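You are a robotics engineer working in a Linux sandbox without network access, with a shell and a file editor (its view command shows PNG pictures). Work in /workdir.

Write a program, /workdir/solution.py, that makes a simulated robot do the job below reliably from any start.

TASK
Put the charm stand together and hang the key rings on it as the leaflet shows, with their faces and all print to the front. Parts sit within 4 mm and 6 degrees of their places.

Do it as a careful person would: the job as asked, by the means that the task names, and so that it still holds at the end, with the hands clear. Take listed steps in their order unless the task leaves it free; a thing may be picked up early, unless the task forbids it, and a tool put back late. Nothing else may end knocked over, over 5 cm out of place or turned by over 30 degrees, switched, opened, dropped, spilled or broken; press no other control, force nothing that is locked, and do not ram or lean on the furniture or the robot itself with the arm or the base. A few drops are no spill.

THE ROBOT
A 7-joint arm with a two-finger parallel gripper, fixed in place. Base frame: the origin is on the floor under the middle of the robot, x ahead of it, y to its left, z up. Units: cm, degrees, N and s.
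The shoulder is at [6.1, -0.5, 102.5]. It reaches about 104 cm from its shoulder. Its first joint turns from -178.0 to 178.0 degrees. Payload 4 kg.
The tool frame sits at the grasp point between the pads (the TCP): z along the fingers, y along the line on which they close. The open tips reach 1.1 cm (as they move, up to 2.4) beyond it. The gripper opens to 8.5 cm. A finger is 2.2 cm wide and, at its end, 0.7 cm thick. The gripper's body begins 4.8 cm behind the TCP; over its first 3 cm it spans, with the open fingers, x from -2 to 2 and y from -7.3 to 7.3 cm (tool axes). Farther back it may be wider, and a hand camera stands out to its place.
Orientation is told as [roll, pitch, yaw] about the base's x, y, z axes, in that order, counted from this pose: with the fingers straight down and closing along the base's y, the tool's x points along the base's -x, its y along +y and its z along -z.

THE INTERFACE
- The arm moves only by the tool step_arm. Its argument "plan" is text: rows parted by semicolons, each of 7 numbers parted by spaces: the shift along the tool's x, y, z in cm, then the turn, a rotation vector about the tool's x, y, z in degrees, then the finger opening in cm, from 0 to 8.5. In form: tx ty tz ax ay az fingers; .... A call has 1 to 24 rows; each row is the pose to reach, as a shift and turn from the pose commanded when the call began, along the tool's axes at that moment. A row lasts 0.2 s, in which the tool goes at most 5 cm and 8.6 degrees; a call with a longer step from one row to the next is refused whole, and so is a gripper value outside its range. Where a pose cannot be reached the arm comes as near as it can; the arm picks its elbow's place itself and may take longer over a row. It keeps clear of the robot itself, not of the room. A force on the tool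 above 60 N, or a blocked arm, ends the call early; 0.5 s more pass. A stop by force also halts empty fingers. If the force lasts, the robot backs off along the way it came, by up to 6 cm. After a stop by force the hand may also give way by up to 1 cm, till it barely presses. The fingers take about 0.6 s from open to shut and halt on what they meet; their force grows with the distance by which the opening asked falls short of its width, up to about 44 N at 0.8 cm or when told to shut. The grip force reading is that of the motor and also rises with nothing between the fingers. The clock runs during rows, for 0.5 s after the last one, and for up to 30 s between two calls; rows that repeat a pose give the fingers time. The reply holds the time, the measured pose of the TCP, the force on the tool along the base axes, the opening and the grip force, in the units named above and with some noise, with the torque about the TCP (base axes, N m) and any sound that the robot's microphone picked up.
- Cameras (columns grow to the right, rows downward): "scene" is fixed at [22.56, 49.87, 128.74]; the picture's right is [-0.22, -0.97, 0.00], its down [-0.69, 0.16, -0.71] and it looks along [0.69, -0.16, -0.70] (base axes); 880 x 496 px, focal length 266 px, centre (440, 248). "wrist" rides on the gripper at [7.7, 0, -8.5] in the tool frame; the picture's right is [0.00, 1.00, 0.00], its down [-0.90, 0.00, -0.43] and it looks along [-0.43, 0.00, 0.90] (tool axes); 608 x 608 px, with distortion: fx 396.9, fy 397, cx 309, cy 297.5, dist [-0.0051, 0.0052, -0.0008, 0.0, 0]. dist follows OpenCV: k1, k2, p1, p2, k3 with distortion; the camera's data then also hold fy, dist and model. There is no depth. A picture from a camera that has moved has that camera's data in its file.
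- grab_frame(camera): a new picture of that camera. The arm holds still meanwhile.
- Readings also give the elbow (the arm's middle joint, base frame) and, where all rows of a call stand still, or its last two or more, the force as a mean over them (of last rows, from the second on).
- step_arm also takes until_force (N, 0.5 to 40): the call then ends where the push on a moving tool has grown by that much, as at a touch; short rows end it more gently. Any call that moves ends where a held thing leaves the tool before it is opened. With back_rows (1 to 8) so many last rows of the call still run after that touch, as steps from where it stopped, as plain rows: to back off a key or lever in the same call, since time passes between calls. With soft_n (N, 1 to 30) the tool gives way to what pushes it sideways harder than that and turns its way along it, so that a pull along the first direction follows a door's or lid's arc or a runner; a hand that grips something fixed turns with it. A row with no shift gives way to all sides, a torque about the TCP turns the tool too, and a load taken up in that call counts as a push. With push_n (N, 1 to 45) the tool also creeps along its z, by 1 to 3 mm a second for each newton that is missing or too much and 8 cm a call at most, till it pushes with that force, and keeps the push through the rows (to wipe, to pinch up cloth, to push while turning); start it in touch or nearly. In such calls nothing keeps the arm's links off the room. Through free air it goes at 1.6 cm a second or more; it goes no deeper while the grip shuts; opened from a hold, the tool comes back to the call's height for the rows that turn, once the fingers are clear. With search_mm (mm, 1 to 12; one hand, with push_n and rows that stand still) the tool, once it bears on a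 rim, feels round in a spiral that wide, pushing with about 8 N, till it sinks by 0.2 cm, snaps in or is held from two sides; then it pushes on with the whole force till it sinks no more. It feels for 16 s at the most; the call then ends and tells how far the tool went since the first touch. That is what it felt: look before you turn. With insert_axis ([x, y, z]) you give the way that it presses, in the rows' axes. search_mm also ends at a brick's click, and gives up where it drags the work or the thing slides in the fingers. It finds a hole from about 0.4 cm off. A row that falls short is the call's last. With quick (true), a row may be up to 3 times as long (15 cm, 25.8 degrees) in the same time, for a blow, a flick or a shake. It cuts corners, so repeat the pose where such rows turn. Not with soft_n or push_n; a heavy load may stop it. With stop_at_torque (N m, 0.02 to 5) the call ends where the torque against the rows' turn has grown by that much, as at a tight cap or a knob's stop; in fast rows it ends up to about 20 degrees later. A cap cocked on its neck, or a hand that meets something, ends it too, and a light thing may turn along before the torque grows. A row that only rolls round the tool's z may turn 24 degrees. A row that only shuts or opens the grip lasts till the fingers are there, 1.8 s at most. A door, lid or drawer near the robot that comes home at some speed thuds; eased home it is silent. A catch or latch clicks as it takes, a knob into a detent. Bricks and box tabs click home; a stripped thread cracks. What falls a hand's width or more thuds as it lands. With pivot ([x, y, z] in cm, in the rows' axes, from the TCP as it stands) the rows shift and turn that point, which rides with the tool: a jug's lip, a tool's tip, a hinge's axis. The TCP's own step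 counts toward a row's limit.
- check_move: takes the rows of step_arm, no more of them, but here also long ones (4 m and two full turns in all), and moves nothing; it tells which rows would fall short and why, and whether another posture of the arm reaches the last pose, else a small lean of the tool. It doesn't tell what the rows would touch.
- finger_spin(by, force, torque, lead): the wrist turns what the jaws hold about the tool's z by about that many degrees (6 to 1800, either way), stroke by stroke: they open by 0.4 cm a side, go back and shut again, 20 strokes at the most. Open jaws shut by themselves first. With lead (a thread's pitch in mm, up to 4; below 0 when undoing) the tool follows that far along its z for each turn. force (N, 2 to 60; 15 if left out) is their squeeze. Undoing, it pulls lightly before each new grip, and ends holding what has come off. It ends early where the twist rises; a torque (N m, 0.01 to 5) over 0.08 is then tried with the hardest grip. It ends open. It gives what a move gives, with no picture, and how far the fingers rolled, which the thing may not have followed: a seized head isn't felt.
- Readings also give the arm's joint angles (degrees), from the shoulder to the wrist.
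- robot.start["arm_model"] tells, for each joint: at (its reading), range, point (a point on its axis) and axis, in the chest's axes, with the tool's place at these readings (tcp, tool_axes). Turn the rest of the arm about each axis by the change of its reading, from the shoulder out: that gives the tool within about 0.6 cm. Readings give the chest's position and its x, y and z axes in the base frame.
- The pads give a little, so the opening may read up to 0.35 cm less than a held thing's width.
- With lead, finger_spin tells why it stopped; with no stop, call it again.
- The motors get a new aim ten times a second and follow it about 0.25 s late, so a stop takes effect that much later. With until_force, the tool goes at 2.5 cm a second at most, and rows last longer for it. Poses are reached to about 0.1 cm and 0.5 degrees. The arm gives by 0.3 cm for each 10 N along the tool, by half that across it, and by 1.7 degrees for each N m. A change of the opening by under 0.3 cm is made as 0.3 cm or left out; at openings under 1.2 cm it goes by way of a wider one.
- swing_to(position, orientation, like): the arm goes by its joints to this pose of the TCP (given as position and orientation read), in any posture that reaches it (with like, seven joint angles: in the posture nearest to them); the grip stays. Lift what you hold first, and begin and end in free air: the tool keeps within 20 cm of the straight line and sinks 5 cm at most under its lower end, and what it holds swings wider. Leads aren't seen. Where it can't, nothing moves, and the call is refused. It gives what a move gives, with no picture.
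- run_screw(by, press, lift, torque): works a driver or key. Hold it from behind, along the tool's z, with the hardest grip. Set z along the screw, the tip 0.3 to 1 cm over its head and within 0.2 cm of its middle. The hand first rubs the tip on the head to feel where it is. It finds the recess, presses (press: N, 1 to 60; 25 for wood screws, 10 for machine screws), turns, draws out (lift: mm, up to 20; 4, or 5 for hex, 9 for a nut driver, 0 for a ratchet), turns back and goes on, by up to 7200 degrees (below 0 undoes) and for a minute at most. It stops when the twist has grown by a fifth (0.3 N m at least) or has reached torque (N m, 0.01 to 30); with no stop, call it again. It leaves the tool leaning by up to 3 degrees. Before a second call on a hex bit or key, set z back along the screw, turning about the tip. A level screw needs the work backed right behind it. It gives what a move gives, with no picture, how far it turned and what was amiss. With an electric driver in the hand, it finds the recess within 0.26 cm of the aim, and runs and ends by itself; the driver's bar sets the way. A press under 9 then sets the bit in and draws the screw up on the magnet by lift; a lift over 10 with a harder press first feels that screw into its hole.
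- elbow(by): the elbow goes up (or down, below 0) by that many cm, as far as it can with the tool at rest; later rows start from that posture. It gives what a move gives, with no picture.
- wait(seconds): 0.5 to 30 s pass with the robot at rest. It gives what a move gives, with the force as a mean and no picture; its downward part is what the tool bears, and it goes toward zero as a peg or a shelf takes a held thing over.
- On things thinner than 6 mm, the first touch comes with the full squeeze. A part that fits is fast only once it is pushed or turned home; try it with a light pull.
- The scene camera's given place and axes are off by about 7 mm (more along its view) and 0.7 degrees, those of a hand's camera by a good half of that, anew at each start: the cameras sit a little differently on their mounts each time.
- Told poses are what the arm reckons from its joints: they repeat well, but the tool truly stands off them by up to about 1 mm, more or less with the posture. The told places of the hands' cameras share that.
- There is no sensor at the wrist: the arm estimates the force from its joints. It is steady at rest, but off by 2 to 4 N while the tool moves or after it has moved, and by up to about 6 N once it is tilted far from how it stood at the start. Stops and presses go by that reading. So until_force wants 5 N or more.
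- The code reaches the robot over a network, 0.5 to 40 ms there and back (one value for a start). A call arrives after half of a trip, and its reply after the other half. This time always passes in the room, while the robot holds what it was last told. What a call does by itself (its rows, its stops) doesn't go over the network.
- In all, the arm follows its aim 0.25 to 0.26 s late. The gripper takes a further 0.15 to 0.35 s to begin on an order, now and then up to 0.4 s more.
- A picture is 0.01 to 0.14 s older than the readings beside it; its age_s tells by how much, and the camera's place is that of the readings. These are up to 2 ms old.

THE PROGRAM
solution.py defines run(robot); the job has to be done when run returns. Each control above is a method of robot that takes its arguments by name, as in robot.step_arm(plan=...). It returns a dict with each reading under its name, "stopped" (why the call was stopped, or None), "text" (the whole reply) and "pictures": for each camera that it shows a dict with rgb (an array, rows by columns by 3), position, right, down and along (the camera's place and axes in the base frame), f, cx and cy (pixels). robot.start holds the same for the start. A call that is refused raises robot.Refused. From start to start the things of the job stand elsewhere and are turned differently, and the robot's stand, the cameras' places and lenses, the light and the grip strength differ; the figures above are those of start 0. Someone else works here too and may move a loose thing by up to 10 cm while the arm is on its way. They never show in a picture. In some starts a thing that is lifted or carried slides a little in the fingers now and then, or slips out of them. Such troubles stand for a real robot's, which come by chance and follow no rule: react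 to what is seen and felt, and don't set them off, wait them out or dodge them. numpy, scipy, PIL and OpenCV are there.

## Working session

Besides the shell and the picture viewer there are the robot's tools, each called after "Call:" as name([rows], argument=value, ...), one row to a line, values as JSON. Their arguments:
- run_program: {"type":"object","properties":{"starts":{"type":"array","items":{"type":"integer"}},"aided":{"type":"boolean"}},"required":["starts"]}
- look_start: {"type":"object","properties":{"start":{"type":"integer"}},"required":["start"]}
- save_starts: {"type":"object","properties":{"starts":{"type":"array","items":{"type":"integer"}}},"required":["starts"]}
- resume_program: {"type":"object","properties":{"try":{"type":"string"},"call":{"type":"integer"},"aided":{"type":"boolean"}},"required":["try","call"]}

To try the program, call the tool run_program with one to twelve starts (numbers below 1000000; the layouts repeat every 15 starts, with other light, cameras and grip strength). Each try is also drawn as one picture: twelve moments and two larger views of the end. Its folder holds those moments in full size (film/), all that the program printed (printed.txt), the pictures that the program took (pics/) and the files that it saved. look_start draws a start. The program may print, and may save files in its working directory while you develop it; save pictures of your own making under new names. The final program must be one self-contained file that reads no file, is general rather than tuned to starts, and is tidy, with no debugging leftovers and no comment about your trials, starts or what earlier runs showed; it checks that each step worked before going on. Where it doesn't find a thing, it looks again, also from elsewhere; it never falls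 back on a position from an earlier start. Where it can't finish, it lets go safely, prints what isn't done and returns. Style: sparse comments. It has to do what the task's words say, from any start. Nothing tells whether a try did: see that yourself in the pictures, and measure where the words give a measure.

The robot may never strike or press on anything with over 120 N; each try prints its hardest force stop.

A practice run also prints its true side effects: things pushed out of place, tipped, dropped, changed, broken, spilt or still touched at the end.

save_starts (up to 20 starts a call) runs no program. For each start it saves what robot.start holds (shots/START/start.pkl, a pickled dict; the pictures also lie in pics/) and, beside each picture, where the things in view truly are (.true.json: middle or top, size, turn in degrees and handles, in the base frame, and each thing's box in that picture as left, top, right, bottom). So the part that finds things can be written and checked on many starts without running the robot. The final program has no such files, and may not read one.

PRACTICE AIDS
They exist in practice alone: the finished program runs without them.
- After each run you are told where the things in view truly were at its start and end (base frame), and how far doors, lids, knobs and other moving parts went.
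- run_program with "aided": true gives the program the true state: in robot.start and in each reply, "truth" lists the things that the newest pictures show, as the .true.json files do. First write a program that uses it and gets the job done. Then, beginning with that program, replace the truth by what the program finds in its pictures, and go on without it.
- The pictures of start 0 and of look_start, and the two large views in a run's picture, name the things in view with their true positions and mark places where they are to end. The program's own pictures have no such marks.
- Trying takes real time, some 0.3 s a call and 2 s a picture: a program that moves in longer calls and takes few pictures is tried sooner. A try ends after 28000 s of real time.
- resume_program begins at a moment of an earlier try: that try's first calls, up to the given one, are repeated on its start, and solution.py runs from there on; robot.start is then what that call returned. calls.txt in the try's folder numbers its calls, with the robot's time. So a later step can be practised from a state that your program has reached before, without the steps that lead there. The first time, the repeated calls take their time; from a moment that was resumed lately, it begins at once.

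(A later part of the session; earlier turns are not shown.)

```bash
cd /workdir && sed -n 40,322p runs/045_start303/calls.log | cut -c1-190
```

```text
look base [ 0.02 -0.02  0.04  0.01  0.01  0.  ] 0.84 119
  #49 step_ t=108 p=[49.89, 27.36, 79.36] w=2.52 F=[0, -3, 0] q= 
  #50 step_ until_force=10 t=110 p=[49.83, 27.35, 78.35] w=2.52 F=[1, -3, 3] q= 
  #51 step_ t=112 p=[49.86, 27.39, 78.37] w=1.85 F=[2, 0, 3] q= 
  #53 step_ t=117 p=[43.01, 37.41, 78.35] w=1.85 F=[0, -4, 4] q=[38, 43, -2, 95, -10, 35, 62] 
  #54 step_ t=120 p=[44.9, 39.31, 78.35] w=1.85 F=[-4, -2, 6] q=[47, 44, 6, 93, -16, 33, 38] 
  #55 step_ t=122 p=[44.91, 39.3, 78.34] w=2.18 F=[0, -3, 2] q= 
  #56 step_ t=124 p=[45.03, 39.24, 83.33] w=2.18 F=[2, -3, -2] q= 
look base [ 0.16 -0.05 -0.17  0.03 -0.05 -0.17] 0.96 160
slide [6.85 6.8  6.75 6.7  6.65 6.6 ] []
STEP side panel 1.5 tilt 50 0.9 0.0
  #60 step_ t=144 p=[69.77, 10.36, 87.11] w=2.89 F=[4, -3, 0] q=[-36, 56, -48, 98, -29, 8, 89] 
look panel holder [ 0.01  0.07  0.05 -0.09 -0.06  0.12] 0.86 668
  #62 step_ until_force=12 t=148 p=[73.59, 14.49, 82.74] w=2.89 F=[5, -4, 0] q= 
  #63 step_ t=150 p=[73.59, 14.5, 82.73] w=0.89 F=[5, -4, 0] q= 
held [ 0.03 -0.01 -0.02  0.04 -0.11  0.05] 0.89
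  #64 step_ until_force=25 t=152 p=[73.57, 14.53, 86.26] w=0.89 F=[3, -2, -2] q= 
load [ 0.02  0.01 -0.06 -0.22 -0.07 -0.11] 0.94 155 0.89
  #67 step_ t=155 p=[64.69, 24.68, 88.69] w=0.89 F=[4, -3, -2] q= 
look base [-1.3  -1.03 -0.    0.    0.    0.09] 0.87 80
load [ 0.02  0.02 -0.07 -0.16 -0.01 -0.15] 0.91 153 0.89
  #69 step_ t=158 p=[64.34, 27.03, 86.1] w=0.89 F=[4, -4, 1] q= 
look base [ 0.    0.02  0.   -0.    0.   -0.05] 0.64 74
load [ 0.02  0.01 -0.05 -0.18  0.03 -0.2 ] 0.91 151 0.89
  #71 step_ until_force=8 t=160 p=[64.52, 27.58, 85.69] w=0.89 F=[2, -2, 0] q= 
  #72 step_ until_force=7 t=162 p=[64.54, 27.47, 85.26] w=0.89 F=[1, -4, 1] q= stopped in row 5: the force on the tool changed by as much as was asked; the commanded pose now lies on the row
off [ 0.06 -0.32  2.25 -5.4   0.07  0.19]
  #73 step_ t=167 p=[64.41, 27.53, 85.29] w=0.89 F=[2, -3, 4] q=[-14, 54, -39, 92, -22, 19, 83] 
  #74 step_ until_force=7 t=168 p=[64.45, 27.44, 85.24] w=0.89 F=[-1, -3, 7] q= 
  #75 step_ until_force=7 t=170 p=[64.66, 27.79, 85.27] w=0.89 F=[4, -5, 2] q= stopped in row 5: the force on the tool changed by as much as was asked; the commanded pose now lies on the row
off [ 0.06  0.01  2.26 -5.5   0.08 -0.01]
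  #76 step_ t=175 p=[64.65, 28.01, 85.27] w=0.89 F=[2, -3, 4] q=[-13, 54, -39, 91, -22, 18, 82] 
  #77 step_ until_force=7 t=176 p=[64.67, 27.97, 85.23] w=0.89 F=[0, -5, 8] q= 
  #78 step_ until_force=7 t=178 p=[64.36, 27.18, 84.64] w=0.89 F=[4, 0, 4] q= stopped in row 7: the force on the tool changed by as much as was asked; the commanded pose now lies on the row'
off [ 0.03  0.18  1.97  0.31 -0.21  0.31]
  #79 step_ t=183 p=[64.33, 27.19, 84.65] w=0.89 F=[2, -4, 4] q=[-21, 60, -47, 95, -21, 13, 89] 
  #80 step_ until_force=7 t=184 p=[64.31, 27.18, 84.64] w=0.89 F=[2, -4, 1] q= stopped in row 4: the force on the tool changed by as much as was asked; the commanded pose now lies on the row
off [ 0.01  0.08  1.93 -0.29 -0.15 -0.12]
  #81 step_ t=190 p=[64.31, 27.15, 84.64] w=0.89 F=[4, -3, 4] q=[-21, 60, -48, 95, -21, 13, 88] 
  #82 step_ until_force=7 t=191 p=[64.3, 27.14, 84.63] w=0.89 F=[4, -2, 2] q= stopped in row 5: the force on the tool changed by as much as was asked; the commanded pose now lies on the row'
off [-0.03  0.08  1.94  0.    0.11 -0.01]
! again
  #83 step_ t=192 p=[64.36, 27.14, 86.1] w=0.89 F=[0, -6, 0] q= 
look base [ 0.    0.01  0.   -0.    0.   -0.03] 0.64 74
load [ 0.04  0.01 -0.03 -0.25  0.7  -0.23] 0.91 141 0.89
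  #85 step_ until_force=8 t=195 p=[64.51, 27.54, 85.6] w=0.89 F=[3, -2, -2] q= 
  #86 step_ until_force=7 t=196 p=[64.56, 27.55, 85.3] w=0.89 F=[1, -3, 2] q= stopped in row 5: the force on the tool changed by as much as was asked; the commanded pose now lies on the row'
off [ 0.08 -0.29  2.3  -5.56 -0.19  0.05]
  #87 step_ t=201 p=[64.44, 27.53, 85.3] w=0.89 F=[3, -3, 3] q=[-13, 53, -39, 92, -20, 19, 81] 
  #88 step_ until_force=7 t=202 p=[64.42, 27.43, 85.25] w=0.89 F=[3, -2, 2] q= stopped in row 3: the force on the tool changed by as much as was asked; the commanded pose now lies on the row
off [-0.02 -0.44  2.26 -5.46 -0.05  0.1 ]
  #89 step_ t=208 p=[64.41, 27.6, 85.28] w=0.89 F=[0, -3, 3] q=[-13, 53, -39, 91, -20, 20, 80] 
  #90 step_ until_force=7 t=209 p=[64.41, 27.57, 85.24] w=0.89 F=[0, -4, 6] q= 
  #91 step_ until_force=7 t=210 p=[64.73, 28.01, 85.21] w=0.89 F=[2, -6, 8] q= 
  #92 step_ until_force=7 t=212 p=[64.33, 27.22, 84.64] w=0.89 F=[4, -3, 3] q= stopped in row 6: the force on the tool changed by as much as was asked; the commanded pose now lies on the row
off [ 0.01  0.05  1.94 -0.55 -0.46  0.37]
  #93 step_ t=217 p=[64.35, 27.16, 84.65] w=0.89 F=[5, -4, 4] q=[-21, 60, -48, 95, -20, 13, 87] 
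  #94 step_ until_force=7 t=218 p=[64.32, 27.17, 84.64] w=0.89 F=[4, -4, 0] q= stopped in row 4: the force on the tool changed by as much as was asked; the commanded pose now lies on the row
off [-0.    0.12  1.99  0.24 -0.05 -0.18]
  #95 step_ t=224 p=[64.29, 27.16, 84.63] w=0.89 F=[1, -2, 4] q=[-20, 59, -47, 94, -19, 14, 86] 
  #96 step_ until_force=7 t=225 p=[64.26, 27.17, 84.62] w=0.93 F=[1, -2, 2] q= stopped in row 4: the force on the tool changed by as much as was asked; the commanded pose now lies on the row
off [-0.05  0.04  1.94 -0.16 -0.12 -0.16]
! again
  #97 step_ t=226 p=[64.42, 27.1, 86.07] w=0.89 F=[3, -2, -3] q= 
look base [ 0.   -0.01 -0.    0.   -0.    0.07] 0.65 74
load [ 0.07  0.02  0.06 -0.29  1.48 -0.17] 0.96 131 0.89
  #99 step_ until_force=8 t=229 p=[64.58, 27.6, 85.57] w=0.89 F=[1, -5, -2] q= 
  #100 step_ until_force=7 t=230 p=[64.48, 27.58, 85.29] w=0.89 F=[2, -2, -1] q= stopped in row 4: the force on the tool changed by as much as was asked; the commanded pose now lies on the r
off [-0.04 -0.34  2.36 -5.56  0.24  0.09]
  #101 step_ t=235 p=[64.45, 27.57, 85.32] w=0.89 F=[2, -4, 4] q=[-12, 53, -38, 91, -19, 20, 78] 
  #102 step_ until_force=7 t=236 p=[64.5, 27.52, 85.28] w=0.89 F=[0, -4, 8] q= 
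  #103 step_ until_force=7 t=238 p=[64.74, 27.9, 85.28] w=0.89 F=[1, -8, 10] q= 
  #104 step_ until_force=7 t=240 p=[64.45, 27.37, 84.67] w=0.89 F=[4, -2, 1] q= stopped in row 6: the force on the tool changed by as much as was asked; the commanded pose now lies on the ro
off [ 0.15  0.06  1.97 -1.45 -0.62 -0.17]
  #105 step_ t=245 p=[64.43, 27.16, 84.66] w=0.89 F=[3, -2, 4] q=[-20, 59, -47, 94, -18, 14, 84] 
  #106 step_ until_force=7 t=246 p=[64.41, 27.15, 84.66] w=0.89 F=[3, -2, 2] q= stopped in row 4: the force on the tool changed by as much as was asked; the commanded pose now lies on the ro
off [ 0.09  0.01  2.04 -0.25  0.14 -0.15]
  #107 step_ t=251 p=[64.25, 27.29, 84.62] w=0.89 F=[0, -3, 4] q=[-20, 59, -47, 94, -18, 14, 85] 
  #108 step_ until_force=7 t=253 p=[64.22, 27.31, 84.6] w=0.93 F=[2, -3, 1] q= stopped in row 5: the force on the tool changed by as much as was asked; the commanded pose now lies on the row
off [-0.13  0.19  2.02  0.45 -0.06  0.02]
! again
  #109 step_ t=254 p=[64.35, 27.16, 85.99] w=0.89 F=[3, -4, -4] q= 
Trouble: the side panel does not go in.
  #111 step_ t=256 p=[63.18, 24.36, 88.55] w=0.89 F=[2, -4, -3] q= 
look base [-1.41 -0.04  0.07  0.01 -0.02 -0.07] 0.79 94
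load [ 0.37  0.04  0.04 -0.02  0.49 -0.1 ] 0.86 129 0.89
SLID
  #113 step_ t=259 p=[63.09, 27.91, 86.19] w=0.89 F=[2, -4, 0] q= 
look base [ 0.   -0.02 -0.    0.   -0.    0.02] 0.59 74
load [ 0.    0.01  0.01  0.08 -0.02 -0.02] 0.86 129 0.89
  #115 step_ until_force=8 t=261 p=[63.3, 28.34, 85.54] w=0.89 F=[1, -3, -1] q= 
  #116 step_ until_force=7 t=263 p=[63.33, 28.37, 85.0] w=0.89 F=[1, -3, 4] q= 
  #117 step_ until_force=7 t=264 p=[63.52, 28.7, 84.99] w=0.89 F=[1, -4, 5] q= 
  #118 step_ until_force=7 t=266 p=[63.21, 27.95, 84.59] w=0.89 F=[3, 0, 0] q= stopped in row 7: the force on the tool changed by as much as was asked; the commanded pose now lies on the row
off [ 0.15  0.16  1.92  0.32 -0.25  0.02]
  #119 step_ t=271 p=[63.03, 27.95, 84.58] w=0.89 F=[3, -4, 4] q=[-21, 60, -50, 97, -16, 11, 84] 
  #120 step_ until_force=7 t=273 p=[63.04, 27.95, 84.58] w=0.89 F=[2, -5, 10] q= 
  #121 step_ until_force=7 t=274 p=[63.06, 28.08, 84.52] w=0.89 F=[3, -3, 2] q= stopped in row 4: the force on the tool changed by as much as was asked; the commanded pose now lies on the ro
off [-0.04  0.2   1.84  0.12 -0.25  0.12]
  #122 step_ t=279 p=[63.01, 27.75, 84.51] w=0.89 F=[2, -2, 2] q=[-21, 60, -49, 97, -16, 11, 83] 
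  #123 step_ until_force=7 t=280 p=[63.02, 27.74, 84.51] w=0.89 F=[3, -3, 2] q= stopped in row 3: the force on the tool changed by as much as was asked; the commanded pose now lies on the ro
off [-0.02 -0.16  1.82 -0.08  0.21  0.15]
  #124 step_ t=285 p=[63.02, 28.09, 84.52] w=0.89 F=[2, -3, 5] q=[-21, 60, -49, 97, -16, 11, 83] 
  #125 step_ until_force=7 t=287 p=[63.07, 28.08, 84.53] w=0.93 F=[3, -4, 0] q= stopped in row 4: the force on the tool changed by as much as was asked; the commanded pose now lies on the ro
off [-0.08  0.19  1.84  0.02  0.27 -0.27]
! again
  #126 step_ t=288 p=[63.1, 27.82, 86.04] w=0.89 F=[2, -2, -1] q= 
look base [ 0.    0.03  0.   -0.    0.   -0.09] 0.59 73
load [-0.28 -0.02  0.04 -0.22 -0.09 -0.19] 0.92 141 0.89
  #128 step_ until_force=8 t=290 p=[63.2, 28.01, 85.57] w=0.89 F=[2, -3, -2] q= 
  #129 step_ until_force=7 t=291 p=[63.23, 28.01, 85.21] w=0.89 F=[2, -3, 2] q= stopped in row 4: the force on the tool changed by as much as was asked; the commanded pose now lies on the ro
off [ 0.1  -0.4   2.21 -5.9  -0.07  0.02]
  #130 step_ t=296 p=[63.07, 28.05, 85.18] w=0.89 F=[5, -3, 4] q=[-15, 54, -42, 95, -16, 16, 77] 
  #131 step_ until_force=7 t=298 p=[63.08, 28.02, 85.16] w=0.89 F=[4, -4, 6] q= 
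  #132 step_ until_force=7 t=299 p=[63.19, 28.32, 85.16] w=0.89 F=[1, -4, 0] q= stopped in row 4: the force on the tool changed by as much as was asked; the commanded pose now lies on the ro
off [-0.07 -0.07  2.18 -5.5   0.    0.09]
  #133 step_ t=304 p=[63.38, 28.51, 85.18] w=0.89 F=[1, -4, 4] q=[-14, 54, -42, 94, -16, 16, 76] 
  #134 step_ until_force=7 t=305 p=[63.39, 28.48, 85.15] w=0.89 F=[0, -4, 6] q= 
  #135 step_ until_force=7 t=307 p=[63.14, 27.7, 84.51] w=0.89 F=[2, -2, 10] q= 
  #136 step_ until_force=7 t=308 p=[63.07, 27.63, 84.47] w=0.89 F=[2, -2, 2] q= stopped in row 4: the force on the tool changed by as much as was asked; the commanded pose now lies on the ro
off [ 0.09  0.13  1.85  0.61 -0.25  0.4 ]
  #137 step_ t=314 p=[62.98, 27.62, 84.55] w=0.89 F=[3, -3, 4] q=[-22, 60, -50, 98, -14, 10, 82] 
  #138 step_ until_force=7 t=315 p=[62.98, 27.47, 84.49] w=0.89 F=[4, -4, 1] q= stopped in row 4: the force on the tool changed by as much as was asked; the commanded pose now lies on the ro
off [ 0.07 -0.13  1.83 -0.    0.06 -0.31]
  #139 step_ t=320 p=[62.9, 27.8, 84.48] w=0.89 F=[1, -4, 3] q=[-21, 60, -50, 97, -14, 11, 81] 
  #140 step_ until_force=7 t=321 p=[62.9, 27.79, 84.52] w=0.89 F=[1, -3, 0] q= stopped in row 4: the force on the tool changed by as much as was asked; the commanded pose now lies on the row
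off [-0.17  0.05  1.83 -0.6   0.25  0.02]
! again
  #141 step_ t=323 p=[63.1, 27.6, 85.98] w=0.89 F=[3, -5, -3] q= 
look base [-0.    0.01  0.    0.   -0.    0.08] 0.59 74
load [-0.25 -0.01  0.08 -0.22  0.25 -0.13] 0.93 135 0.89
  #143 step_ until_force=8 t=325 p=[63.24, 28.07, 85.5] w=0.89 F=[4, -2, 0] q= 
  #144 step_ until_force=7 t=326 p=[63.28, 28.08, 85.15] w=0.89 F=[1, -3, 5] q= 
  #145 step_ until_force=7 t=328 p=[63.49, 28.49, 85.15] w=0.89 F=[3, -5, 6] q= 
  #146 step_ until_force=7 t=330 p=[63.19, 27.92, 84.5] w=0.89 F=[3, -3, 2] q= stopped in row 6: the force on the tool changed by as much as was asked; the commanded pose now lies on the row
off [ 0.18  0.23  1.88 -0.29 -0.55 -0.18]
  #147 step_ t=335 p=[63.05, 27.68, 84.49] w=0.89 F=[3, -1, 4] q=[-22, 60, -50, 97, -13, 10, 81] 
  #148 step_ until_force=7 t=336 p=[63.08, 27.68, 84.48] w=0.89 F=[2, -2, 9] q= 
  #149 step_ until_force=7 t=337 p=[63.1, 27.65, 84.49] w=0.93 F=[1, -2, 2] q= stopped in row 3: the force on the tool changed by as much as was asked; the commanded pose now lies on the row
off [ 0.15  0.02  1.9   0.2  -0.09 -0.35]
  #150 step_ t=342 p=[62.99, 27.78, 84.46] w=0.89 F=[2, -3, 2] q=[-22, 61, -50, 97, -12, 11, 81] 
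  #151 step_ until_force=7 t=344 p=[62.98, 27.75, 84.49] w=0.89 F=[2, -3, 2] q= stopped in row 4: the force on the tool changed by as much as was asked; the commanded pose now lies on the ro
off [-0.06  0.05  1.9   0.1   0.04  0.3 ]
  #152 step_ t=349 p=[62.9, 27.77, 84.46] w=0.89 F=[2, -1, 4] q=[-22, 60, -50, 97, -12, 11, 80] 
  #153 step_ until_force=7 t=350 p=[63.0, 27.76, 84.46] w=0.89 F=[2, -2, 1] q= stopped in row 4: the force on the tool changed by as much as was asked; the commanded pose now lies on the row
off [-0.04  0.07  1.87  0.1   0.04  0.2 ]
! again
  #154 step_ t=351 p=[63.05, 27.71, 85.98] w=0.89 F=[3, -4, -2] q= 
Trouble: the side panel does not go in.
  #156 step_ t=353 p=[61.84, 24.84, 88.55] w=0.89 F=[2, -3, -3] q= 
look base [-1.32 -0.02  0.02  0.   -0.    0.09] 0.78 91
load [-0.25 -0.01  0.09 -0.19  0.28 -0.12] 0.91 134 0.89
  #158 step_ t=356 p=[61.75, 28.17, 86.04] w=0.89 F=[3, -5, 0] q= 
look base [-1.48  0.    0.    0.    0.   -0.06] 0.71 71
load [-0.25 -0.02  0.09 -0.16  0.21 -0.15] 0.9 135 0.89
  #160 step_ until_force=8 t=359 p=[60.59, 29.15, 85.55] w=0.89 F=[2, -4, -1] q= 
  #161 step_ until_force=7 t=360 p=[60.6, 29.18, 85.12] w=0.89 F=[2, -4, 5] q= 
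  #162 step_ until_force=7 t=362 p=[60.8, 29.54, 85.12] w=0.89 F=[1, -5, 5] q= 
  #163 step_ until_force=7 t=364 p=[60.52, 28.88, 84.45] w=0.89 F=[2, -1, 7] q= 
  #164 step_ until_force=7 t=365 p=[60.48, 28.78, 84.48] w=0.89 F=[5, -3, 0] q= stopped in row 3: the force on the tool changed by as much as was asked; the commanded pose now lies on the ro
off [ 0.04  0.1   1.86  0.14  0.19 -0.13]
  #165 step_ t=370 p=[60.31, 28.69, 84.45] w=0.89 F=[5, 0, 4] q=[-22, 60, -52, 102, -10, 6, 78] 
  #166 step_ until_force=7 t=372 p=[60.29, 28.64, 84.44] w=0.89 F=[3, -2, 1] q= stopped in row 4: the force on the tool changed by as much as was asked; the commanded pose now lies on the ro
off [-0.08 -0.09  1.83  0.24 -0.13  0.39]
  #167 step_ t=377 p=[60.36, 28.87, 84.45] w=0.89 F=[2, -4, 5] q=[-22, 60, -52, 102, -10, 6, 77] 
  #168 step_ until_force=7 t=378 p=[60.37, 28.84, 84.45] w=0.89 F=[2, -2, 2] q= stopped in row 4: the force on the tool changed by as much as was asked; the commanded pose now lies on the ro
off [-0.1   0.1   1.82  0.04  0.19  0.07]
! again
  #169 step_ t=379 p=[60.49, 28.76, 86.01] w=0.89 F=[3, -3, -2] q= 
look base [-1.25  0.01  0.    0.    0.    0.02] 0.63 71
load [-0.24 -0.01  0.12 -0.22  0.25 -0.13] 0.93 134 0.89
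  #171 step_ until_force=8 t=382 p=[59.42, 29.67, 85.46] w=0.89 F=[3, -3, 0] q= 
  #172 step_ until_force=7 t=384 p=[59.46, 29.64, 85.12] w=0.89 F=[4, -4, 2] q= stopped in row 6: the force on the tool changed by as much as was asked; the commanded pose now lies on the ro
off [ 0.06 -0.33  2.22 -5.59 -0.1   0.11]
  #173 step_ t=389 p=[59.43, 29.64, 85.11] w=0.89 F=[3, -4, 5] q=[-15, 52, -45, 101, -12, 10, 71] 
  #174 step_ until_force=7 t=390 p=[59.46, 29.58, 85.05] w=0.89 F=[3, -4, 7] q= 
  #175 step_ until_force=7 t=391 p=[59.72, 30.02, 85.06] w=0.89 F=[2, -7, 6] q= 
  #176 step_ until_force=7 t=393 p=[59.29, 29.35, 84.44] w=0.89 F=[4, -2, 2] q= stopped in row 5: the force on the tool changed by as much as was asked; the commanded pose now lies on the ro
off [ 0.05  0.06  1.82 -0.59 -0.11 -0.37]
  #177 step_ t=398 p=[59.32, 29.28, 84.42] w=0.89 F=[3, -3, 5] q=[-22, 59, -52, 104, -9, 4, 76] 
  #178 step_ until_force=7 t=399 p=[59.34, 29.29, 84.42] w=0.89 F=[2, -4, 10] q= 
  #179 step_ until_force=7 t=400 p=[59.36, 29.25, 84.4] w=0.93 F=[2, -4, 2] q= stopped in row 4: the force on the tool changed by as much as was asked; the commanded pose now lies on the row
off [ 0.12  0.12  1.84  0.31 -0.1   0.13]
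  #180 step_ t=406 p=[59.22, 29.23, 84.4] w=0.89 F=[2, -4, 2] q=[-22, 59, -52, 104, -9, 4, 75] 
  #181 step_ until_force=7 t=407 p=[59.2, 29.19, 84.42] w=0.89 F=[1, -4, 1] q= stopped in row 3: the force on the tool changed by as much as was asked; the commanded pose now lies on the row
off [-0.05 -0.06  1.83 -0.09  0.23  0.01]
  #182 step_ t=412 p=[59.14, 29.43, 84.41] w=0.89 F=[2, -3, 6] q=[-21, 59, -52, 104, -8, 4, 75] 
  #183 step_ until_force=7 t=413 p=[59.17, 29.4, 84.41] w=0.93 F=[4, -3, 1] q= stopped in row 3: the force on the tool changed by as much as was asked; the commanded pose now lies on the row
off [-0.17  0.13  1.82 -0.09  0.16  0.33]
! again
  #184 step_ t=415 p=[59.36, 29.18, 85.92] w=0.89 F=[3, -2, -2] q= 
look base [-1.24 -0.03  0.    0.    0.    0.17] 0.57 65
load [-0.21 -0.02  0.17 -0.22  0.37 -0.14] 0.95 131 0.89
  #186 step_ until_force=8 t=417 p=[58.27, 30.17, 85.54] w=0.89 F=[4, -4, -2] q= 
  #187 step_ until_force=7 t=418 p=[58.32, 30.21, 85.05] w=0.89 F=[3, -4, 2] q= stopped in row 5: the force on the tool changed by as much as was asked; the commanded pose now lies on the ro
off [ 0.02 -0.29  2.19 -5.57  0.02 -0.18]
  #188 step_ t=424 p=[58.33, 30.15, 85.08] w=0.89 F=[2, -2, 4] q=[-15, 52, -45, 103, -10, 9, 69] 
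  #189 step_ until_force=7 t=425 p=[58.33, 30.13, 85.06] w=0.89 F=[1, -4, 8] q= 
  #190 step_ until_force=7 t=426 p=[58.54, 30.47, 85.05] w=0.89 F=[1, -8, 6] q= 
  #191 step_ until_force=7 t=428 p=[58.3, 29.9, 84.42] w=0.89 F=[3, -4, 5] q= stopped in row 5: the force on the tool changed by as much as was asked; the commanded pose now lies on the row'
off [ 0.15  0.13  1.84 -0.57 -0.28  0.03]
  #192 step_ t=433 p=[58.27, 29.89, 84.41] w=0.93 F=[4, -2, 10] q=[-21, 59, -52, 106, -7, 2, 73] 
  #193 step_ until_force=7 t=434 p=[58.27, 29.94, 84.38] w=0.89 F=[4, -3, 13] q= 
  #194 step_ until_force=7 t=435 p=[58.17, 29.97, 84.41] w=0.89 F=[4, -5, 1] q= stopped in row 3: the force on the tool changed by as much as was asked; the commanded pose now lies on the ro
off [-0.01  0.27  1.89  0.33 -0.07 -0.24]
  #195 step_ t=440 p=[58.14, 29.77, 84.36] w=0.89 F=[3, -3, 5] q=[-22, 59, -53, 106, -7, 3, 73] 
  #196 step_ until_force=7 t=442 p=[58.09, 29.73, 84.36] w=0.89 F=[3, -3, 0] q= stopped in row 4: the force on the tool changed by as much as was asked; the commanded pose now lies on the ro
off [-0.06  0.01  1.83  0.23  0.19  0.26]
  #197 step_ t=447 p=[57.99, 29.82, 84.38] w=0.89 F=[2, -3, 6] q=[-21, 59, -52, 106, -7, 3, 72] 
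  #198 step_ until_force=7 t=448 p=[58.06, 29.83, 84.36] w=0.89 F=[2, -3, 2] q= stopped in row 3: the force on the tool changed by as much as was asked; the commanded pose now lies on the ro
off [-0.14  0.02  1.8  -0.27  0.32  0.21]
! again
  #199 step_ t=450 p=[58.22, 29.78, 85.93] w=0.89 F=[2, -3, -4] q= 
Trouble: the side panel does not go in.
  #201 step_ t=451 p=[56.97, 26.9, 88.53] w=0.89 F=[4, -1, -3] q= 
look base [-1.31  0.05 -0.01 -0.    0.01 -0.18] 0.6 93
load [-0.15 -0.01  0.21 -0.14  0.37 -0.09] 0.88 129 0.89
  #203 step_ t=454 p=[56.97, 30.28, 85.9] w=0.89 F=[3, -4, 1] q= 
look base [-1.39  0.01  0.    0.   -0.   -0.04] 0.5 70
load [-0.15 -0.01  0.24 -0.14  0.42 -0.08] 0.96 130 0.89
  #205 step_ until_force=8 t=457 p=[55.85, 31.25, 85.39] w=0.89 F=[4, -5, -2] q= 
  #206 step_ until_force=7 t=458 p=[55.85, 31.23, 85.0] w=0.89 F=[4, -4, 0] q= stopped in row 5: the force on the tool changed by as much as was asked; the commanded pose now lies on the row
off [ 0.06 -0.29  2.23 -5.42 -0.19  0.  ]
  #207 step_ t=464 p=[55.81, 31.22, 85.01] w=0.89 F=[3, -3, 3] q=[-14, 51, -46, 107, -9, 4, 66] 
  #208 step_ until_force=7 t=465 p=[55.84, 31.14, 84.94] w=0.89 F=[3, -6, 8] q= 
  #209 step_ until_force=7 t=466 p=[56.07, 31.62, 84.94] w=0.89 F=[2, -4, 7] q= 
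  #210 step_ until_force=7 t=468 p=[55.74, 30.9, 84.39] w=0.89 F=[3, -4, 2] q= stopped in row 6: the force on the tool changed by as much as was asked; the commanded pose now lies on the row
off [ 0.1   0.03  1.88 -0.72 -0.2  -0.19]
  #211 step_ t=473 p=[55.72, 30.84, 84.38] w=0.89 F=[3, -3, 4] q=[-20, 58, -53, 111, -5, -2, 69] 
  #212 step_ until_force=7 t=474 p=[55.71, 30.89, 84.34] w=0.89 F=[2, -2, 2] q= stopped in row 3: the force on the tool changed by as much as was asked; the commanded pose now lies on the ro
off [ 0.01  0.12  1.88  0.08  0.26 -0.16]
  #213 step_ t=479 p=[55.56, 30.92, 84.33] w=0.89 F=[2, -3, 5] q=[-20, 58, -53, 111, -5, -2, 69] 
  #214 step_ until_force=7 t=480 p=[55.56, 30.92, 84.32] w=0.93 F=[3, -3, 1] q= stopped in row 3: the force on the tool changed by as much as was asked; the commanded pose now lies on the ro
off [-0.11  0.1   1.87  0.18  0.   -0.06]
! again
  #215 step_ t=482 p=[55.69, 30.82, 85.84] w=0.89 F=[4, -2, -1] q= 
look base [-1.34 -0.02  0.    0.   -0.    0.11] 0.41 70
Trouble: the base is not where it was.
  #218 step_ t=485 p=[73.78, 14.76, 86.5] w=0.89 F=[2, -3, 0] q=[-28, 58, -46, 90, -5, 10, 62] 
  #219 step_ until_force=6 t=488 p=[73.83, 14.78, 82.45] w=0.89 F=[4, -3, 2] q=[-28, 63, -47, 90, -3, 6, 64] stopped in row 11: the force on the tool changed by as much as was asked; the com
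  #220 step_ t=490 p=[73.83, 14.78, 82.45] w=1.81 F=[4, -3, 2] q= 
  #221 step_ t=492 p=[70.23, 10.93, 86.98] w=1.81 F=[2, -3, 0] q= 
  #227 step_ t=496 p=[58.03, 8.82, 114.67] w=8.51 F=[4, -3, 0] q=[-5, 5, -16, 93, 3, 45, -2] 
  #228 swing t=497 p=[57.96, 8.87, 114.61] w=8.51 F=[3, -2, 1] q=[7, 4, -2, 94, 0, 45, 0] 
  #230 step_ t=501 p=[29.24, 33.13, 112.82] w=8.51 F=[5, -2, 0] q=[25, -11, -22, 111, -11, 45, 11] 
  #233 step_ t=503 p=[34.26, 16.25, 111.02] w=8.51 F=[1, -2, 0] q= 
  #236 step_ t=506 p=[57.91, 30.03, 114.47] w=8.51 F=[2, -2, 1] q=[19, 12, -12, 89, 4, 37, -3] 
  #239 step_ t=509 p=[67.37, 8.63, 114.43] w=8.51 F=[3, -3, 1] q=[5, 14, -3, 86, 1, 37, 0] 
  #242 step_ t=512 p=[48.99, 0.08, 110.6] w=8.51 F=[3, -3, 1] q= 
found base (array([60.86, 29.32, 73.94]), -22.3)
  #245 step_ t=515 p=[56.98, 12.58, 103.41] w=8.51 F=[4, -1, 3] q= 
  #248 step_ t=518 p=[68.3, 15.38, 110.78] w=8.51 F=[2, -2, 1] q= 
  #251 step_ t=521 p=[59.28, 27.6, 103.4] w=8.51 F=[2, -2, 0] q=[74, 38, 41, 83, 29, 53, -89] 
  reg [ 0.05  0.05  0.09  0.06  0.09 -0.09  0.02 -0.01 -0.6   0.08  0.   -0.17  0.09 -0.01  0.04] 0.91
fallen [0.64 0.64] 0.9
located side panel [76.3 17.4 85.5] axes up [ 0. -0.  1.]
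SAVED L0 at call 252
STEP side panel 1.5 tilt 50 0.9 0.0
  #255 step_ t=526 p=[69.82, 10.7, 87.26] w=2.89 F=[3, -1, 0] q=[18, 50, 41, 100, 77, -65, -53] 
look side panel [-0.    0.03  0.    0.    0.05 -0.06] 0.85 196
  #257 step_ until_force=12 t=530 p=[73.67, 14.65, 82.79] w=2.89 F=[2, -5, 0] q= 
  #258 step_ t=532 p=[73.67, 14.65, 82.8] w=0.89 F=[2, -4, -1] q= 
held [-0.06  0.03 -0.04  0.   -0.06  0.08] 0.89
  #259 step_ until_force=25 t=534 p=[73.7, 14.69, 86.34] w=0.89 F=[3, -4, -2] q= 
load [-0.05  0.01 -0.12 -0.18 -0.27 -0.12] 0.93 156 0.89
  #262 step_ t=537 p=[69.84, 21.4, 88.72] w=0.89 F=[2, -2, -1] q= 
look base [-0.03  0.    0.06 -0.    0.02 -0.04] 0.99 110
load [-0.07  0.02 -0.1  -0.17  0.02 -0.19] 0.92 153 0.89
  #264 step_ t=540 p=[70.96, 24.27, 86.25] w=0.89 F=[2, -4, 1] q= 
look base [ 0.01 -0.    0.    0.   -0.    0.04] 0.99 75
load [-0.07  0.01 -0.12 -0.17 -0.02 -0.18] 0.86 153 0.89
  #266 step_ until_force=8 t=542 p=[71.22, 24.76, 85.84] w=0.89 F=[3, -4, 0] q= 
  #267 step_ until_force=7 t=544 p=[71.2, 24.72, 85.04] w=0.89 F=[2, -3, 1] q= 
  #268 step_ until_force=7 t=546 p=[71.4, 25.1, 85.06] w=0.89 F=[0, -5, 0] q= 
  #269 step_ until_force=7 t=548 p=[71.04, 24.3, 84.16] w=0.89 F=[2, -1, 0] q= 
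  #270 step_ until_force=7 t=550 p=[71.02, 24.32, 82.81] w=0.89 F=[2, -2, 6] q= 
off free [-0.01  0.1  -0.04  0.35  0.05  0.11]
look base [ 0.02  0.1   0.    0.   -0.    0.23] 0.95 76
  #272 step_ t=552 p=[71.02, 24.33, 82.81] w=1.81 F=[3, -3, 2] q= 
  #273 step_ t=554 p=[69.0, 19.32, 87.3] w=1.81 F=[1, 0, 0] q= 
look base [-0.04 -0.06  0.02  0.05 -0.03 -0.03] 0.94 347
seen side panel [ 0.01 -0.09  0.2   0.33 -0.03 -0.05] 0.97 201
STEP side panel 1.5 tilt 50 0.9 0.0
```

```bash
cd /workdir && cat dev/src/c_view.py && cat dev/replay.py && cat dev/m1.py | head -80
```

```text
# ---------------------------------------------------------------- pictures

DOWNWARD = np.diag([-1.0, 1.0, -1.0])


def tool_frame(reading):
    R = Rotation.from_euler('xyz', reading['orientation'], degrees=True).as_matrix()
    return frame(reading['position'], R @ DOWNWARD)


class View:
    """A picture with its camera. `mount` is the camera's true frame within its told one."""

    def __init__(self, pic, tool, width, mount=None):
        u, _, vt = np.linalg.svd(np.array([pic['right'], pic['down'], pic['along']], float).T)
        self.told = frame(pic['position'], u @ vt)
        self.tool, self.width = tool, width
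        self.f = np.array([pic['f'], pic.get('fy', pic['f'])])
        self.centre = np.array([pic['cx'], pic['cy']])
        self.dist = np.asarray(pic.get('dist', np.zeros(5)), float)
        self.rgb = np.ascontiguousarray(pic['rgb'][..., :3])
        self.smooth = cv2.GaussianBlur(self.rgb.astype(np.float32), (0, 0), 0.6)
        self.size = np.array(self.rgb.shape[1::-1])
        self.remount(np.eye(4) if mount is None else mount)

    def remount(self, mount):
        self.mount = mount
        self.hand = hand_depth(self)

    def unmasked(self):
        """The picture for looking at what is between the pads, which they don't hide."""
        view = copy.copy(self)
        view.hand = np.full_like(self.hand, 1e4)
        return view

    @property
    def cam(self):
        return self.told @ self.mount

    @property
    def eye(self):
        return self.cam[:3, 3]

    def pixels(self, Q):
        """Pixels of points given in the camera's frame."""
        z = np.maximum(Q[..., 2], 1e-3)
        x, y = np.clip(Q[..., 0] / z, -3, 3), np.clip(Q[..., 1] / z, -3, 3)
        k1, k2, p1, p2, k3 = self.dist[:5]
        r = np.minimum(x * x + y * y, 2.0)
        g = 1 + r * (k1 + r * (k2 + r * k3))
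        uv = np.stack([x * g + 2 * p1 * x * y + p2 * (r + 2 * x * x),
                       y * g + p1 * (r + 2 * y * y) + 2 * p2 * x * y], -1)
        return uv * self.f + self.centre + PIXEL_ORIGIN

    def project(self, P):
        return self.pixels(carry(inv(self.cam), P))

    def open_at(self, uv, depth=1e3):
        """Which pixels lie in the picture and, at that depth, are not behind the hand."""
        inside = ((uv > 3) & (uv < self.size - 4)).all(-1)
        ij = np.clip(np.rint(uv), 0, self.size - 1).astype(int)
        return inside & (self.hand[ij[..., 1], ij[..., 0]] > depth)

    def sample(self, uv, image=None):
        image = self.smooth if image is None else image
        grid = uv.reshape(uv.shape[0], -1, 2).astype(np.float32)
        out = cv2.remap(image, grid[..., 0], grid[..., 1], cv2.INTER_LINEAR, borderMode=cv2.BORDER_REPLICATE)
        return out.reshape(uv.shape[:-1] + image.shape[2:])


def in_sight(view, shape, T, others):
    """The visible edge samples: their indices, pixels, directions, spacings in pixels and depths."""
    P = carry(T, shape.P)
    uv = view.project(P)
    along = view.project(P + 0.05 * shape.T @ T[:3, :3].T) - uv
    step = norm(along) / 0.05 * shape.pitch
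    depth = (P - view.eye) @ view.cam[:3, 2]
    ok = (view.open_at(uv, depth) | shape.on_hand) & (step > 0.4) & (depth > 1)
    for U, boxes in [(T, shape.boxes), *others]:
        if len(boxes) and ok.any():
            ok[ok] = ~blocked(view.eye, P[ok], U, boxes)
    t = along[ok] / norm(along[ok])[:, None]
    return np.flatnonzero(ok), uv[ok], t, step[ok], depth[ok]


def sweep(view, shape, T, moves, others=()):
    """How well the shape lies on the picture's edges after each of the moves, from 0 to 1."""
    i, _, t, step, depth = in_sight(view, shape, T, others)
    if not len(i):
        return np.zeros(len(moves))
    n = t[:, ::-1] * (-1, 1)
    uv = view.project(np.einsum('mab,nb->mna', moves[:, :3, :3], carry(T, shape.P[i])) + moves[:, None, :3, 3])
    uv += n * (shape.R[i] * view.f[0] / depth)[:, None]
    a, b = (np.log(view.sample(uv + 2 * side * n) + 20) for side in (-1, 1))
    contrast = np.abs(a - b).max(2) * view.open_at(uv, depth)
    weight = np.minimum(step / 2.5, 1) / np.maximum(np.bincount(shape.edge[i])[shape.edge[i]], 3) ** 0.75
    return (contrast / (contrast + 0.12)) @ weight / weight.sum()


def find_edges(view, shape, T, reach, others=()):
    """Looks across each visible edge sample for the picture's edge.

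    Gives the samples' indices, the pixels found, the normals, and how plainly each was and could be seen."""
    i, uv, t, step, depth = in_sight(view, shape, T, others)
    if not len(i):
        return i, np.zeros((0, 2)), np.zeros((0, 2)), np.zeros(0), np.zeros(0)
    n = t[:, ::-1] * (-1, 1)
    dark = np.sign(((view.project(carry(T, shape.P[i] + 0.05 * shape.D[i])) - uv) * n).sum(1))
    flank = n * (shape.R[i] * view.f[0] / depth)[:, None]
    uv = uv + flank
    s = np.arange(-reach - 2, reach + 2.01, 0.5)
    grid = uv[:, None, None] + s[:, None, None] * n[:, None, None] + np.array([-1.0, 0, 1])[:, None] * t[:, None, None]
    colour = view.sample(grid).mean(2)
    slope = (colour[:, 2:] - colour[:, :-2]) / (40 + colour[:, 1:-1].mean(2, keepdims=True)) * 100
    light = slope.mean(2)
    strength = np.sqrt(light ** 2 + 4 * ((slope - light[..., None]) ** 2).mean(2))
    strength[light * dark[:, None] > 0] = 0
    s = s[2:-2]
    a, b, c = strength[:, :-2], strength[:, 1:-1], strength[:, 2:]
    score = np.where((b >= a) & (b > c) & (b > 2.0), np.sqrt(b) / (1 + (s / (0.6 * reach)) ** 2), 0)
    k, row = score.argmax(1), np.arange(len(i))
    a, b, c = a[row, k], b[row, k], c[row, k]
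    found = uv + n * (s[k] + 0.25 * (a - c) / np.minimum(a - 2 * b + c, -1e-6))[:, None]
    weight = (score[row, k] > 0) * (view.open_at(found, depth) | shape.on_hand) * np.minimum(b / 6, 1)

    # Parallel edges of the shape that nearly coincide in the picture can't be told apart.
    pairs = KDTree(uv).query_pairs(np.hypot(2.5, step.max()), output_type='ndarray')
    a, b = np.r_[pairs, pairs[:, ::-1]].T
    across, lengthwise = (np.abs(((uv[a] - uv[b]) * axis[a]).sum(1)) for axis in (n, t))
    twin = (across < 2.5) & (lengthwise < step[a]) & (np.abs((t[a] * t[b]).sum(1)) > 0.9)
    twin &= shape.edge[i[a]] != shape.edge[i[b]]
    worth = np.minimum(step / 2.5, 1) * np.where(np.isin(row, a[twin]), 0.15, 1.0)
    return i, found - flank, n, weight * worth, worth


class Fit:
    """Fits parameters x so that shapes lie on the edges of pictures.

    `scene(x)` lists (view, shape, the shape's frame, the camera's frame, others that hide it).
    `spread` is how far each parameter is expected to lie from zero."""

    def __init__(self, scene, spread, reaches=(6, 4, 2.5, 2), start=None):
        spread = np.asarray(spread, float)
        self.x = np.zeros(len(spread)) if start is None else np.array(start, float)
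        for reach in reaches:
            self.matches = [find_edges(v, s, v.cam @ inv(cam) @ T, reach, others)
                            for v, s, T, cam, others in scene(self.x)]
            weight = np.concatenate([m[3] for m in self.matches])
            r = self.misses(scene, self.x)
            J = np.stack([(self.misses(scene, self.x + 1e-3 * e) - r) * 1e3 for e in np.eye(len(spread))], 1)
            d = np.zeros(len(spread))
            for soft in np.geomspace(0.8, 0.22, 6) * reach:
                w = weight / (1 + ((r + J @ d) / soft) ** 2) ** 2
                H = J.T @ (J * w[:, None]) + np.diag(1 / spread ** 2)
                d = -np.linalg.solve(H, J.T @ (w * r) + (self.x / spread ** 2))
            self.x = self.x + d

        # The share of the visible edges that were found in place; a long edge counts little more than a short one.
        worth, slack = [], []
        for (v, s, T, cam, _), (i, *_, plain) in zip(scene(self.x), self.matches):
            worth.append(plain / np.sqrt(np.maximum(np.bincount(s.edge[i], plain)[s.edge[i]], 3)))
            slack.append(np.clip(0.06 * v.f[0] / norm(carry(T, s.P[i]) - cam[:3, 3]), 1, 2.5))
        worth = np.concatenate(worth)
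        worth, miss = worth * (weight > 0) / (worth.sum() + 0.1), np.abs(r + J @ d) / np.concatenate(slack)
        self.seen, self.share, self.snugness = len(miss), worth @ (miss < 1), worth @ (1 / (1 + 4 * miss ** 2))

    def misses(self, scene, x):
        return np.concatenate([((v.pixels(carry(inv(cam) @ T, s.P[i])) - found) * n).sum(1)
                               for (v, s, T, cam, _), (i, found, n, *_) in zip(scene(x), self.matches)])

# replays a run's own solution.py against its log; records in-hand looks -> dev/data/<run>_loads.pkl
import sys,pickle,os,tempfile
import numpy as np
def replay(run,hook):
    d='/workdir/runs/'+run; L=pickle.load(open(d+'/log.pkl','rb')); g={}
    exec(compile(open(d+'/solution.py').read(),'sol','exec'),g)
    class R:
        start=L[0][2]; Refused=RuntimeError; i=0
        def __getattr__(s,n):
            def f(**k):
                R.i+=1; assert L[R.i][0]==n,(R.i,n,L[R.i][0]); return L[R.i][2]
            return f
    os.chdir(tempfile.mkdtemp()); g['save']=lambda *a:None; g['print']=lambda *a:None
    g['LOG']=R(); hook(g,R,L)
    try: g['_run'](R())
    except Exception as e: print(run,'ended',R.i,repr(e)[:80])
if __name__=='__main__':
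    for run in sys.argv[1:]:
        out=[]
        def hook(g,R,L):
            f=g['Job'].look_at_load
            def w(s,view):
                p=s.load; shape=[k for k in ('PANEL','RAIL','HEADER','TAG','DISH','CAT','BEAR') if g[k] is p.shape][0]
                first=not out or out[-1]['id']!=id(p)
                e=dict(run=run,i=R.i,id=id(p),shape=shape,held=s.held if first else out[-1]['held'],pic=L[R.i][2]['pictures']['wrist'],told=s.arm.told,width=view.width,mount=view.mount,tool=view.tool,truth=L[R.i][2].get('truth'))
                out.append(e); f(s,view); e['got']=p.local
            g['Job'].look_at_load=w
        replay(run,hook); os.makedirs('/workdir/dev/data',exist_ok=True); pickle.dump(out,open(f'/workdir/dev/data/{run}_loads.pkl','wb')); print(run,len(out))
import sys,pickle,glob,json,time
sys.path.insert(0,"/workdir/dev")
debug=lambda *a,**k: None
for _f in sorted(glob.glob('/workdir/dev/src/*.py'),key=lambda f:f.split('/')[-1].replace('2_','z').replace('3_','zz')): exec(compile(open(_f).read(),_f,'exec'))
np.set_printoptions(suppress=True,linewidth=200)
from PIL import Image
def load(run,i,mount=None): return View(pickle.load(open(f'/workdir/runs/{run}/v{i}.pkl','rb'))['pictures']['wrist'],np.eye(4),8.5,mount)
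def edge_offsets(items,shape,reach=2.5):
    rows={}
    for v,T,others in items:
        i,found,n,w,_=find_edges(v,shape,T,reach,others)
        if not len(i): continue
        f=lambda d:((v.project(carry(T,shape.P[i]+d))-found)*n).sum(1)
        r=f(0); J=np.stack([(f(e*1e-3)-r)*1e3 for e in np.eye(3)],1)
        for k,e in enumerate(shape.edge[i]): rows.setdefault(e,[]).append((*J[k],r[k],w[k]))
    for e in sorted(rows):
        a=np.array(rows[e]); J,r,w0=a[:,:3],a[:,3],a[:,4]; d=np.zeros(3)
        if w0.sum()<3: continue
        for s in (2,1,.7,.5,.5):
            w=w0/(1+((r+J@d)/s)**2)**2; H=J.T@(J*w[:,None])+np.eye(3)*30; d=-np.linalg.solve(H,J.T@(w*r))
        P=shape.P[shape.edge==e]; sd=np.sqrt(np.diag(np.linalg.inv(H)))
        print(e,'mid',P.mean(0).round(2),'dir',shape.T[shape.edge==e][0].round(1),'->',(P.mean(0)+d).round(3),'sd',sd.round(2),int(w.sum()))
def draw(v,items,scale=2,crop=None,found=False):
    im=cv2.resize(v.rgb,None,fx=scale,fy=scale,interpolation=cv2.INTER_CUBIC)
    for shape,T,*o in items:
        i,fo,n,w,_=find_edges(v,shape,T,2.5,o[0] if o else ())
        uv=v.project(carry(T,shape.P[i]))
        for p,q,ww in zip(uv,fo,w):
            p=(p+.5)*scale-.5
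            cv2.circle(im,(int(round(p[0])),int(round(p[1]))),1 if scale>1.4 else 0,(0,255,0) if ww>0 else (255,0,255),-1)
    if crop is not None:
        uv=np.concatenate([v.project(carry(T,s.P)) for s,T,*o in items]); lo=np.clip(uv.min(0)-crop,0,607)*scale; hi=np.clip(uv.max(0)+crop,0,608)*scale
        im=im[int(lo[1]):int(hi[1]),int(lo[0]):int(hi[0])]
    return im
def tile(ims,out='/workdir/pics/a.png',cols=2):
    h=max(i.shape[0] for i in ims); w=max(i.shape[1] for i in ims)
    ims=[np.pad(i,((0,h-i.shape[0]),(0,w-i.shape[1]),(0,0))) for i in ims]
    while len(ims)%cols: ims.append(ims[0]*0)
    Image.fromarray(np.vstack([np.hstack(ims[i:i+cols]) for i in range(0,len(ims),cols)])).save(out)
def small(v,n,label=None):
    im=cv2.resize(getattr(v,'rgb',v),(n,n),interpolation=cv2.INTER_AREA)
    if label is not None: cv2.putText(im,str(label),(3,15),0,.5,(255,255,0))
    return im
def getlog(run): return pickle.load(open(glob.glob(f'/workdir/runs/{run}*/log.pkl')[0],'rb'))
def logviews(run,mount=None,lens=None):
    L=getlog(run); out={}; last=L[0][2]
    for i,(n,k,r) in enumerate(L):
        if n=='grab_frame' and k['camera']=='wrist':
            v=View(r['pictures']['wrist'],tool_frame(last),last['width'],mount); v.truth=r.get('truth'); out[i]=v
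            if lens is not None: v.tool=v.cam@inv(lens); v.remount(mount)
        elif 'position' in r: last=r
    return out
class Dummy:
    def __init__(s,run): s.start=getlog(run)[0][2]
def getjob(run,name):
    j=Job(Dummy(run)); d={}; src=open('/workdir/dev/devtail.py').read(); exec(src[src.index('def restore'):],globals())
    restore(j,pickle.load(open(glob.glob(f'/workdir/runs/{run}*/{name}.pkl')[0],'rb')))
    return j,logviews(run,j.arm.mount,j.arm.lens)
RUNS={0:'005_start0',1:'005_start1/.',14:'007_start14',**{i:f'006_start{i}' for i in range(2,14)}}
RUNS[1]='005_start1'
def truth(i):
    T={}
    for c in ['scene','wrist']:
        for t in json.load(open(f'/workdir/shots/{i}/pics/000_{c}.true.json'))['things']: T[(t['name'],tuple(t['centre']))]=t
    return list(T.values())
def ortho(v,T,U,W,ur,wr,s=40,O=(0,0,0)):
    u=np.arange(ur[0],ur[1],1/s); w=np.arange(wr[1],wr[0],-1/s)
    uv=v.project(carry(T,np.array(O)+u[None,:,None]*U+w[:,None,None]*W)).astype(np.float32)
    im=cv2.remap(v.rgb,uv[...,0],uv[...,1],cv2.INTER_CUBIC).copy()
    for a in np.arange(np.ceil(ur[0]),ur[1],1):
        for b in np.arange(np.ceil(wr[0]),wr[1],1):
            cv2.circle(im,(int(round((a-ur[0])*s)),int(round((wr[1]-b)*s))),1,(0,255,255),-1)
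        cv2.putText(im,'%g'%a,(int((a-ur[0])*s)-5,im.shape[0]-3),0,.35,(0,255,0))
    for b in np.arange(np.ceil(wr[0]),wr[1],1): cv2.putText(im,'%g'%b,(0,int((wr[1]-b)*s)+4),0,.35,(0,255,0))
    return im
def layout(i):
    j=Job(Dummy(RUNS[i]))
    for t,l in zip(j.world.things,pickle.load(open(f'/workdir/dev/world{i}.pkl','rb'))): t.local=l
    for c,k in zip(j.charms,'orange orange green green yellow blue yellow blue'.split()): c.colour=k
    return j
```

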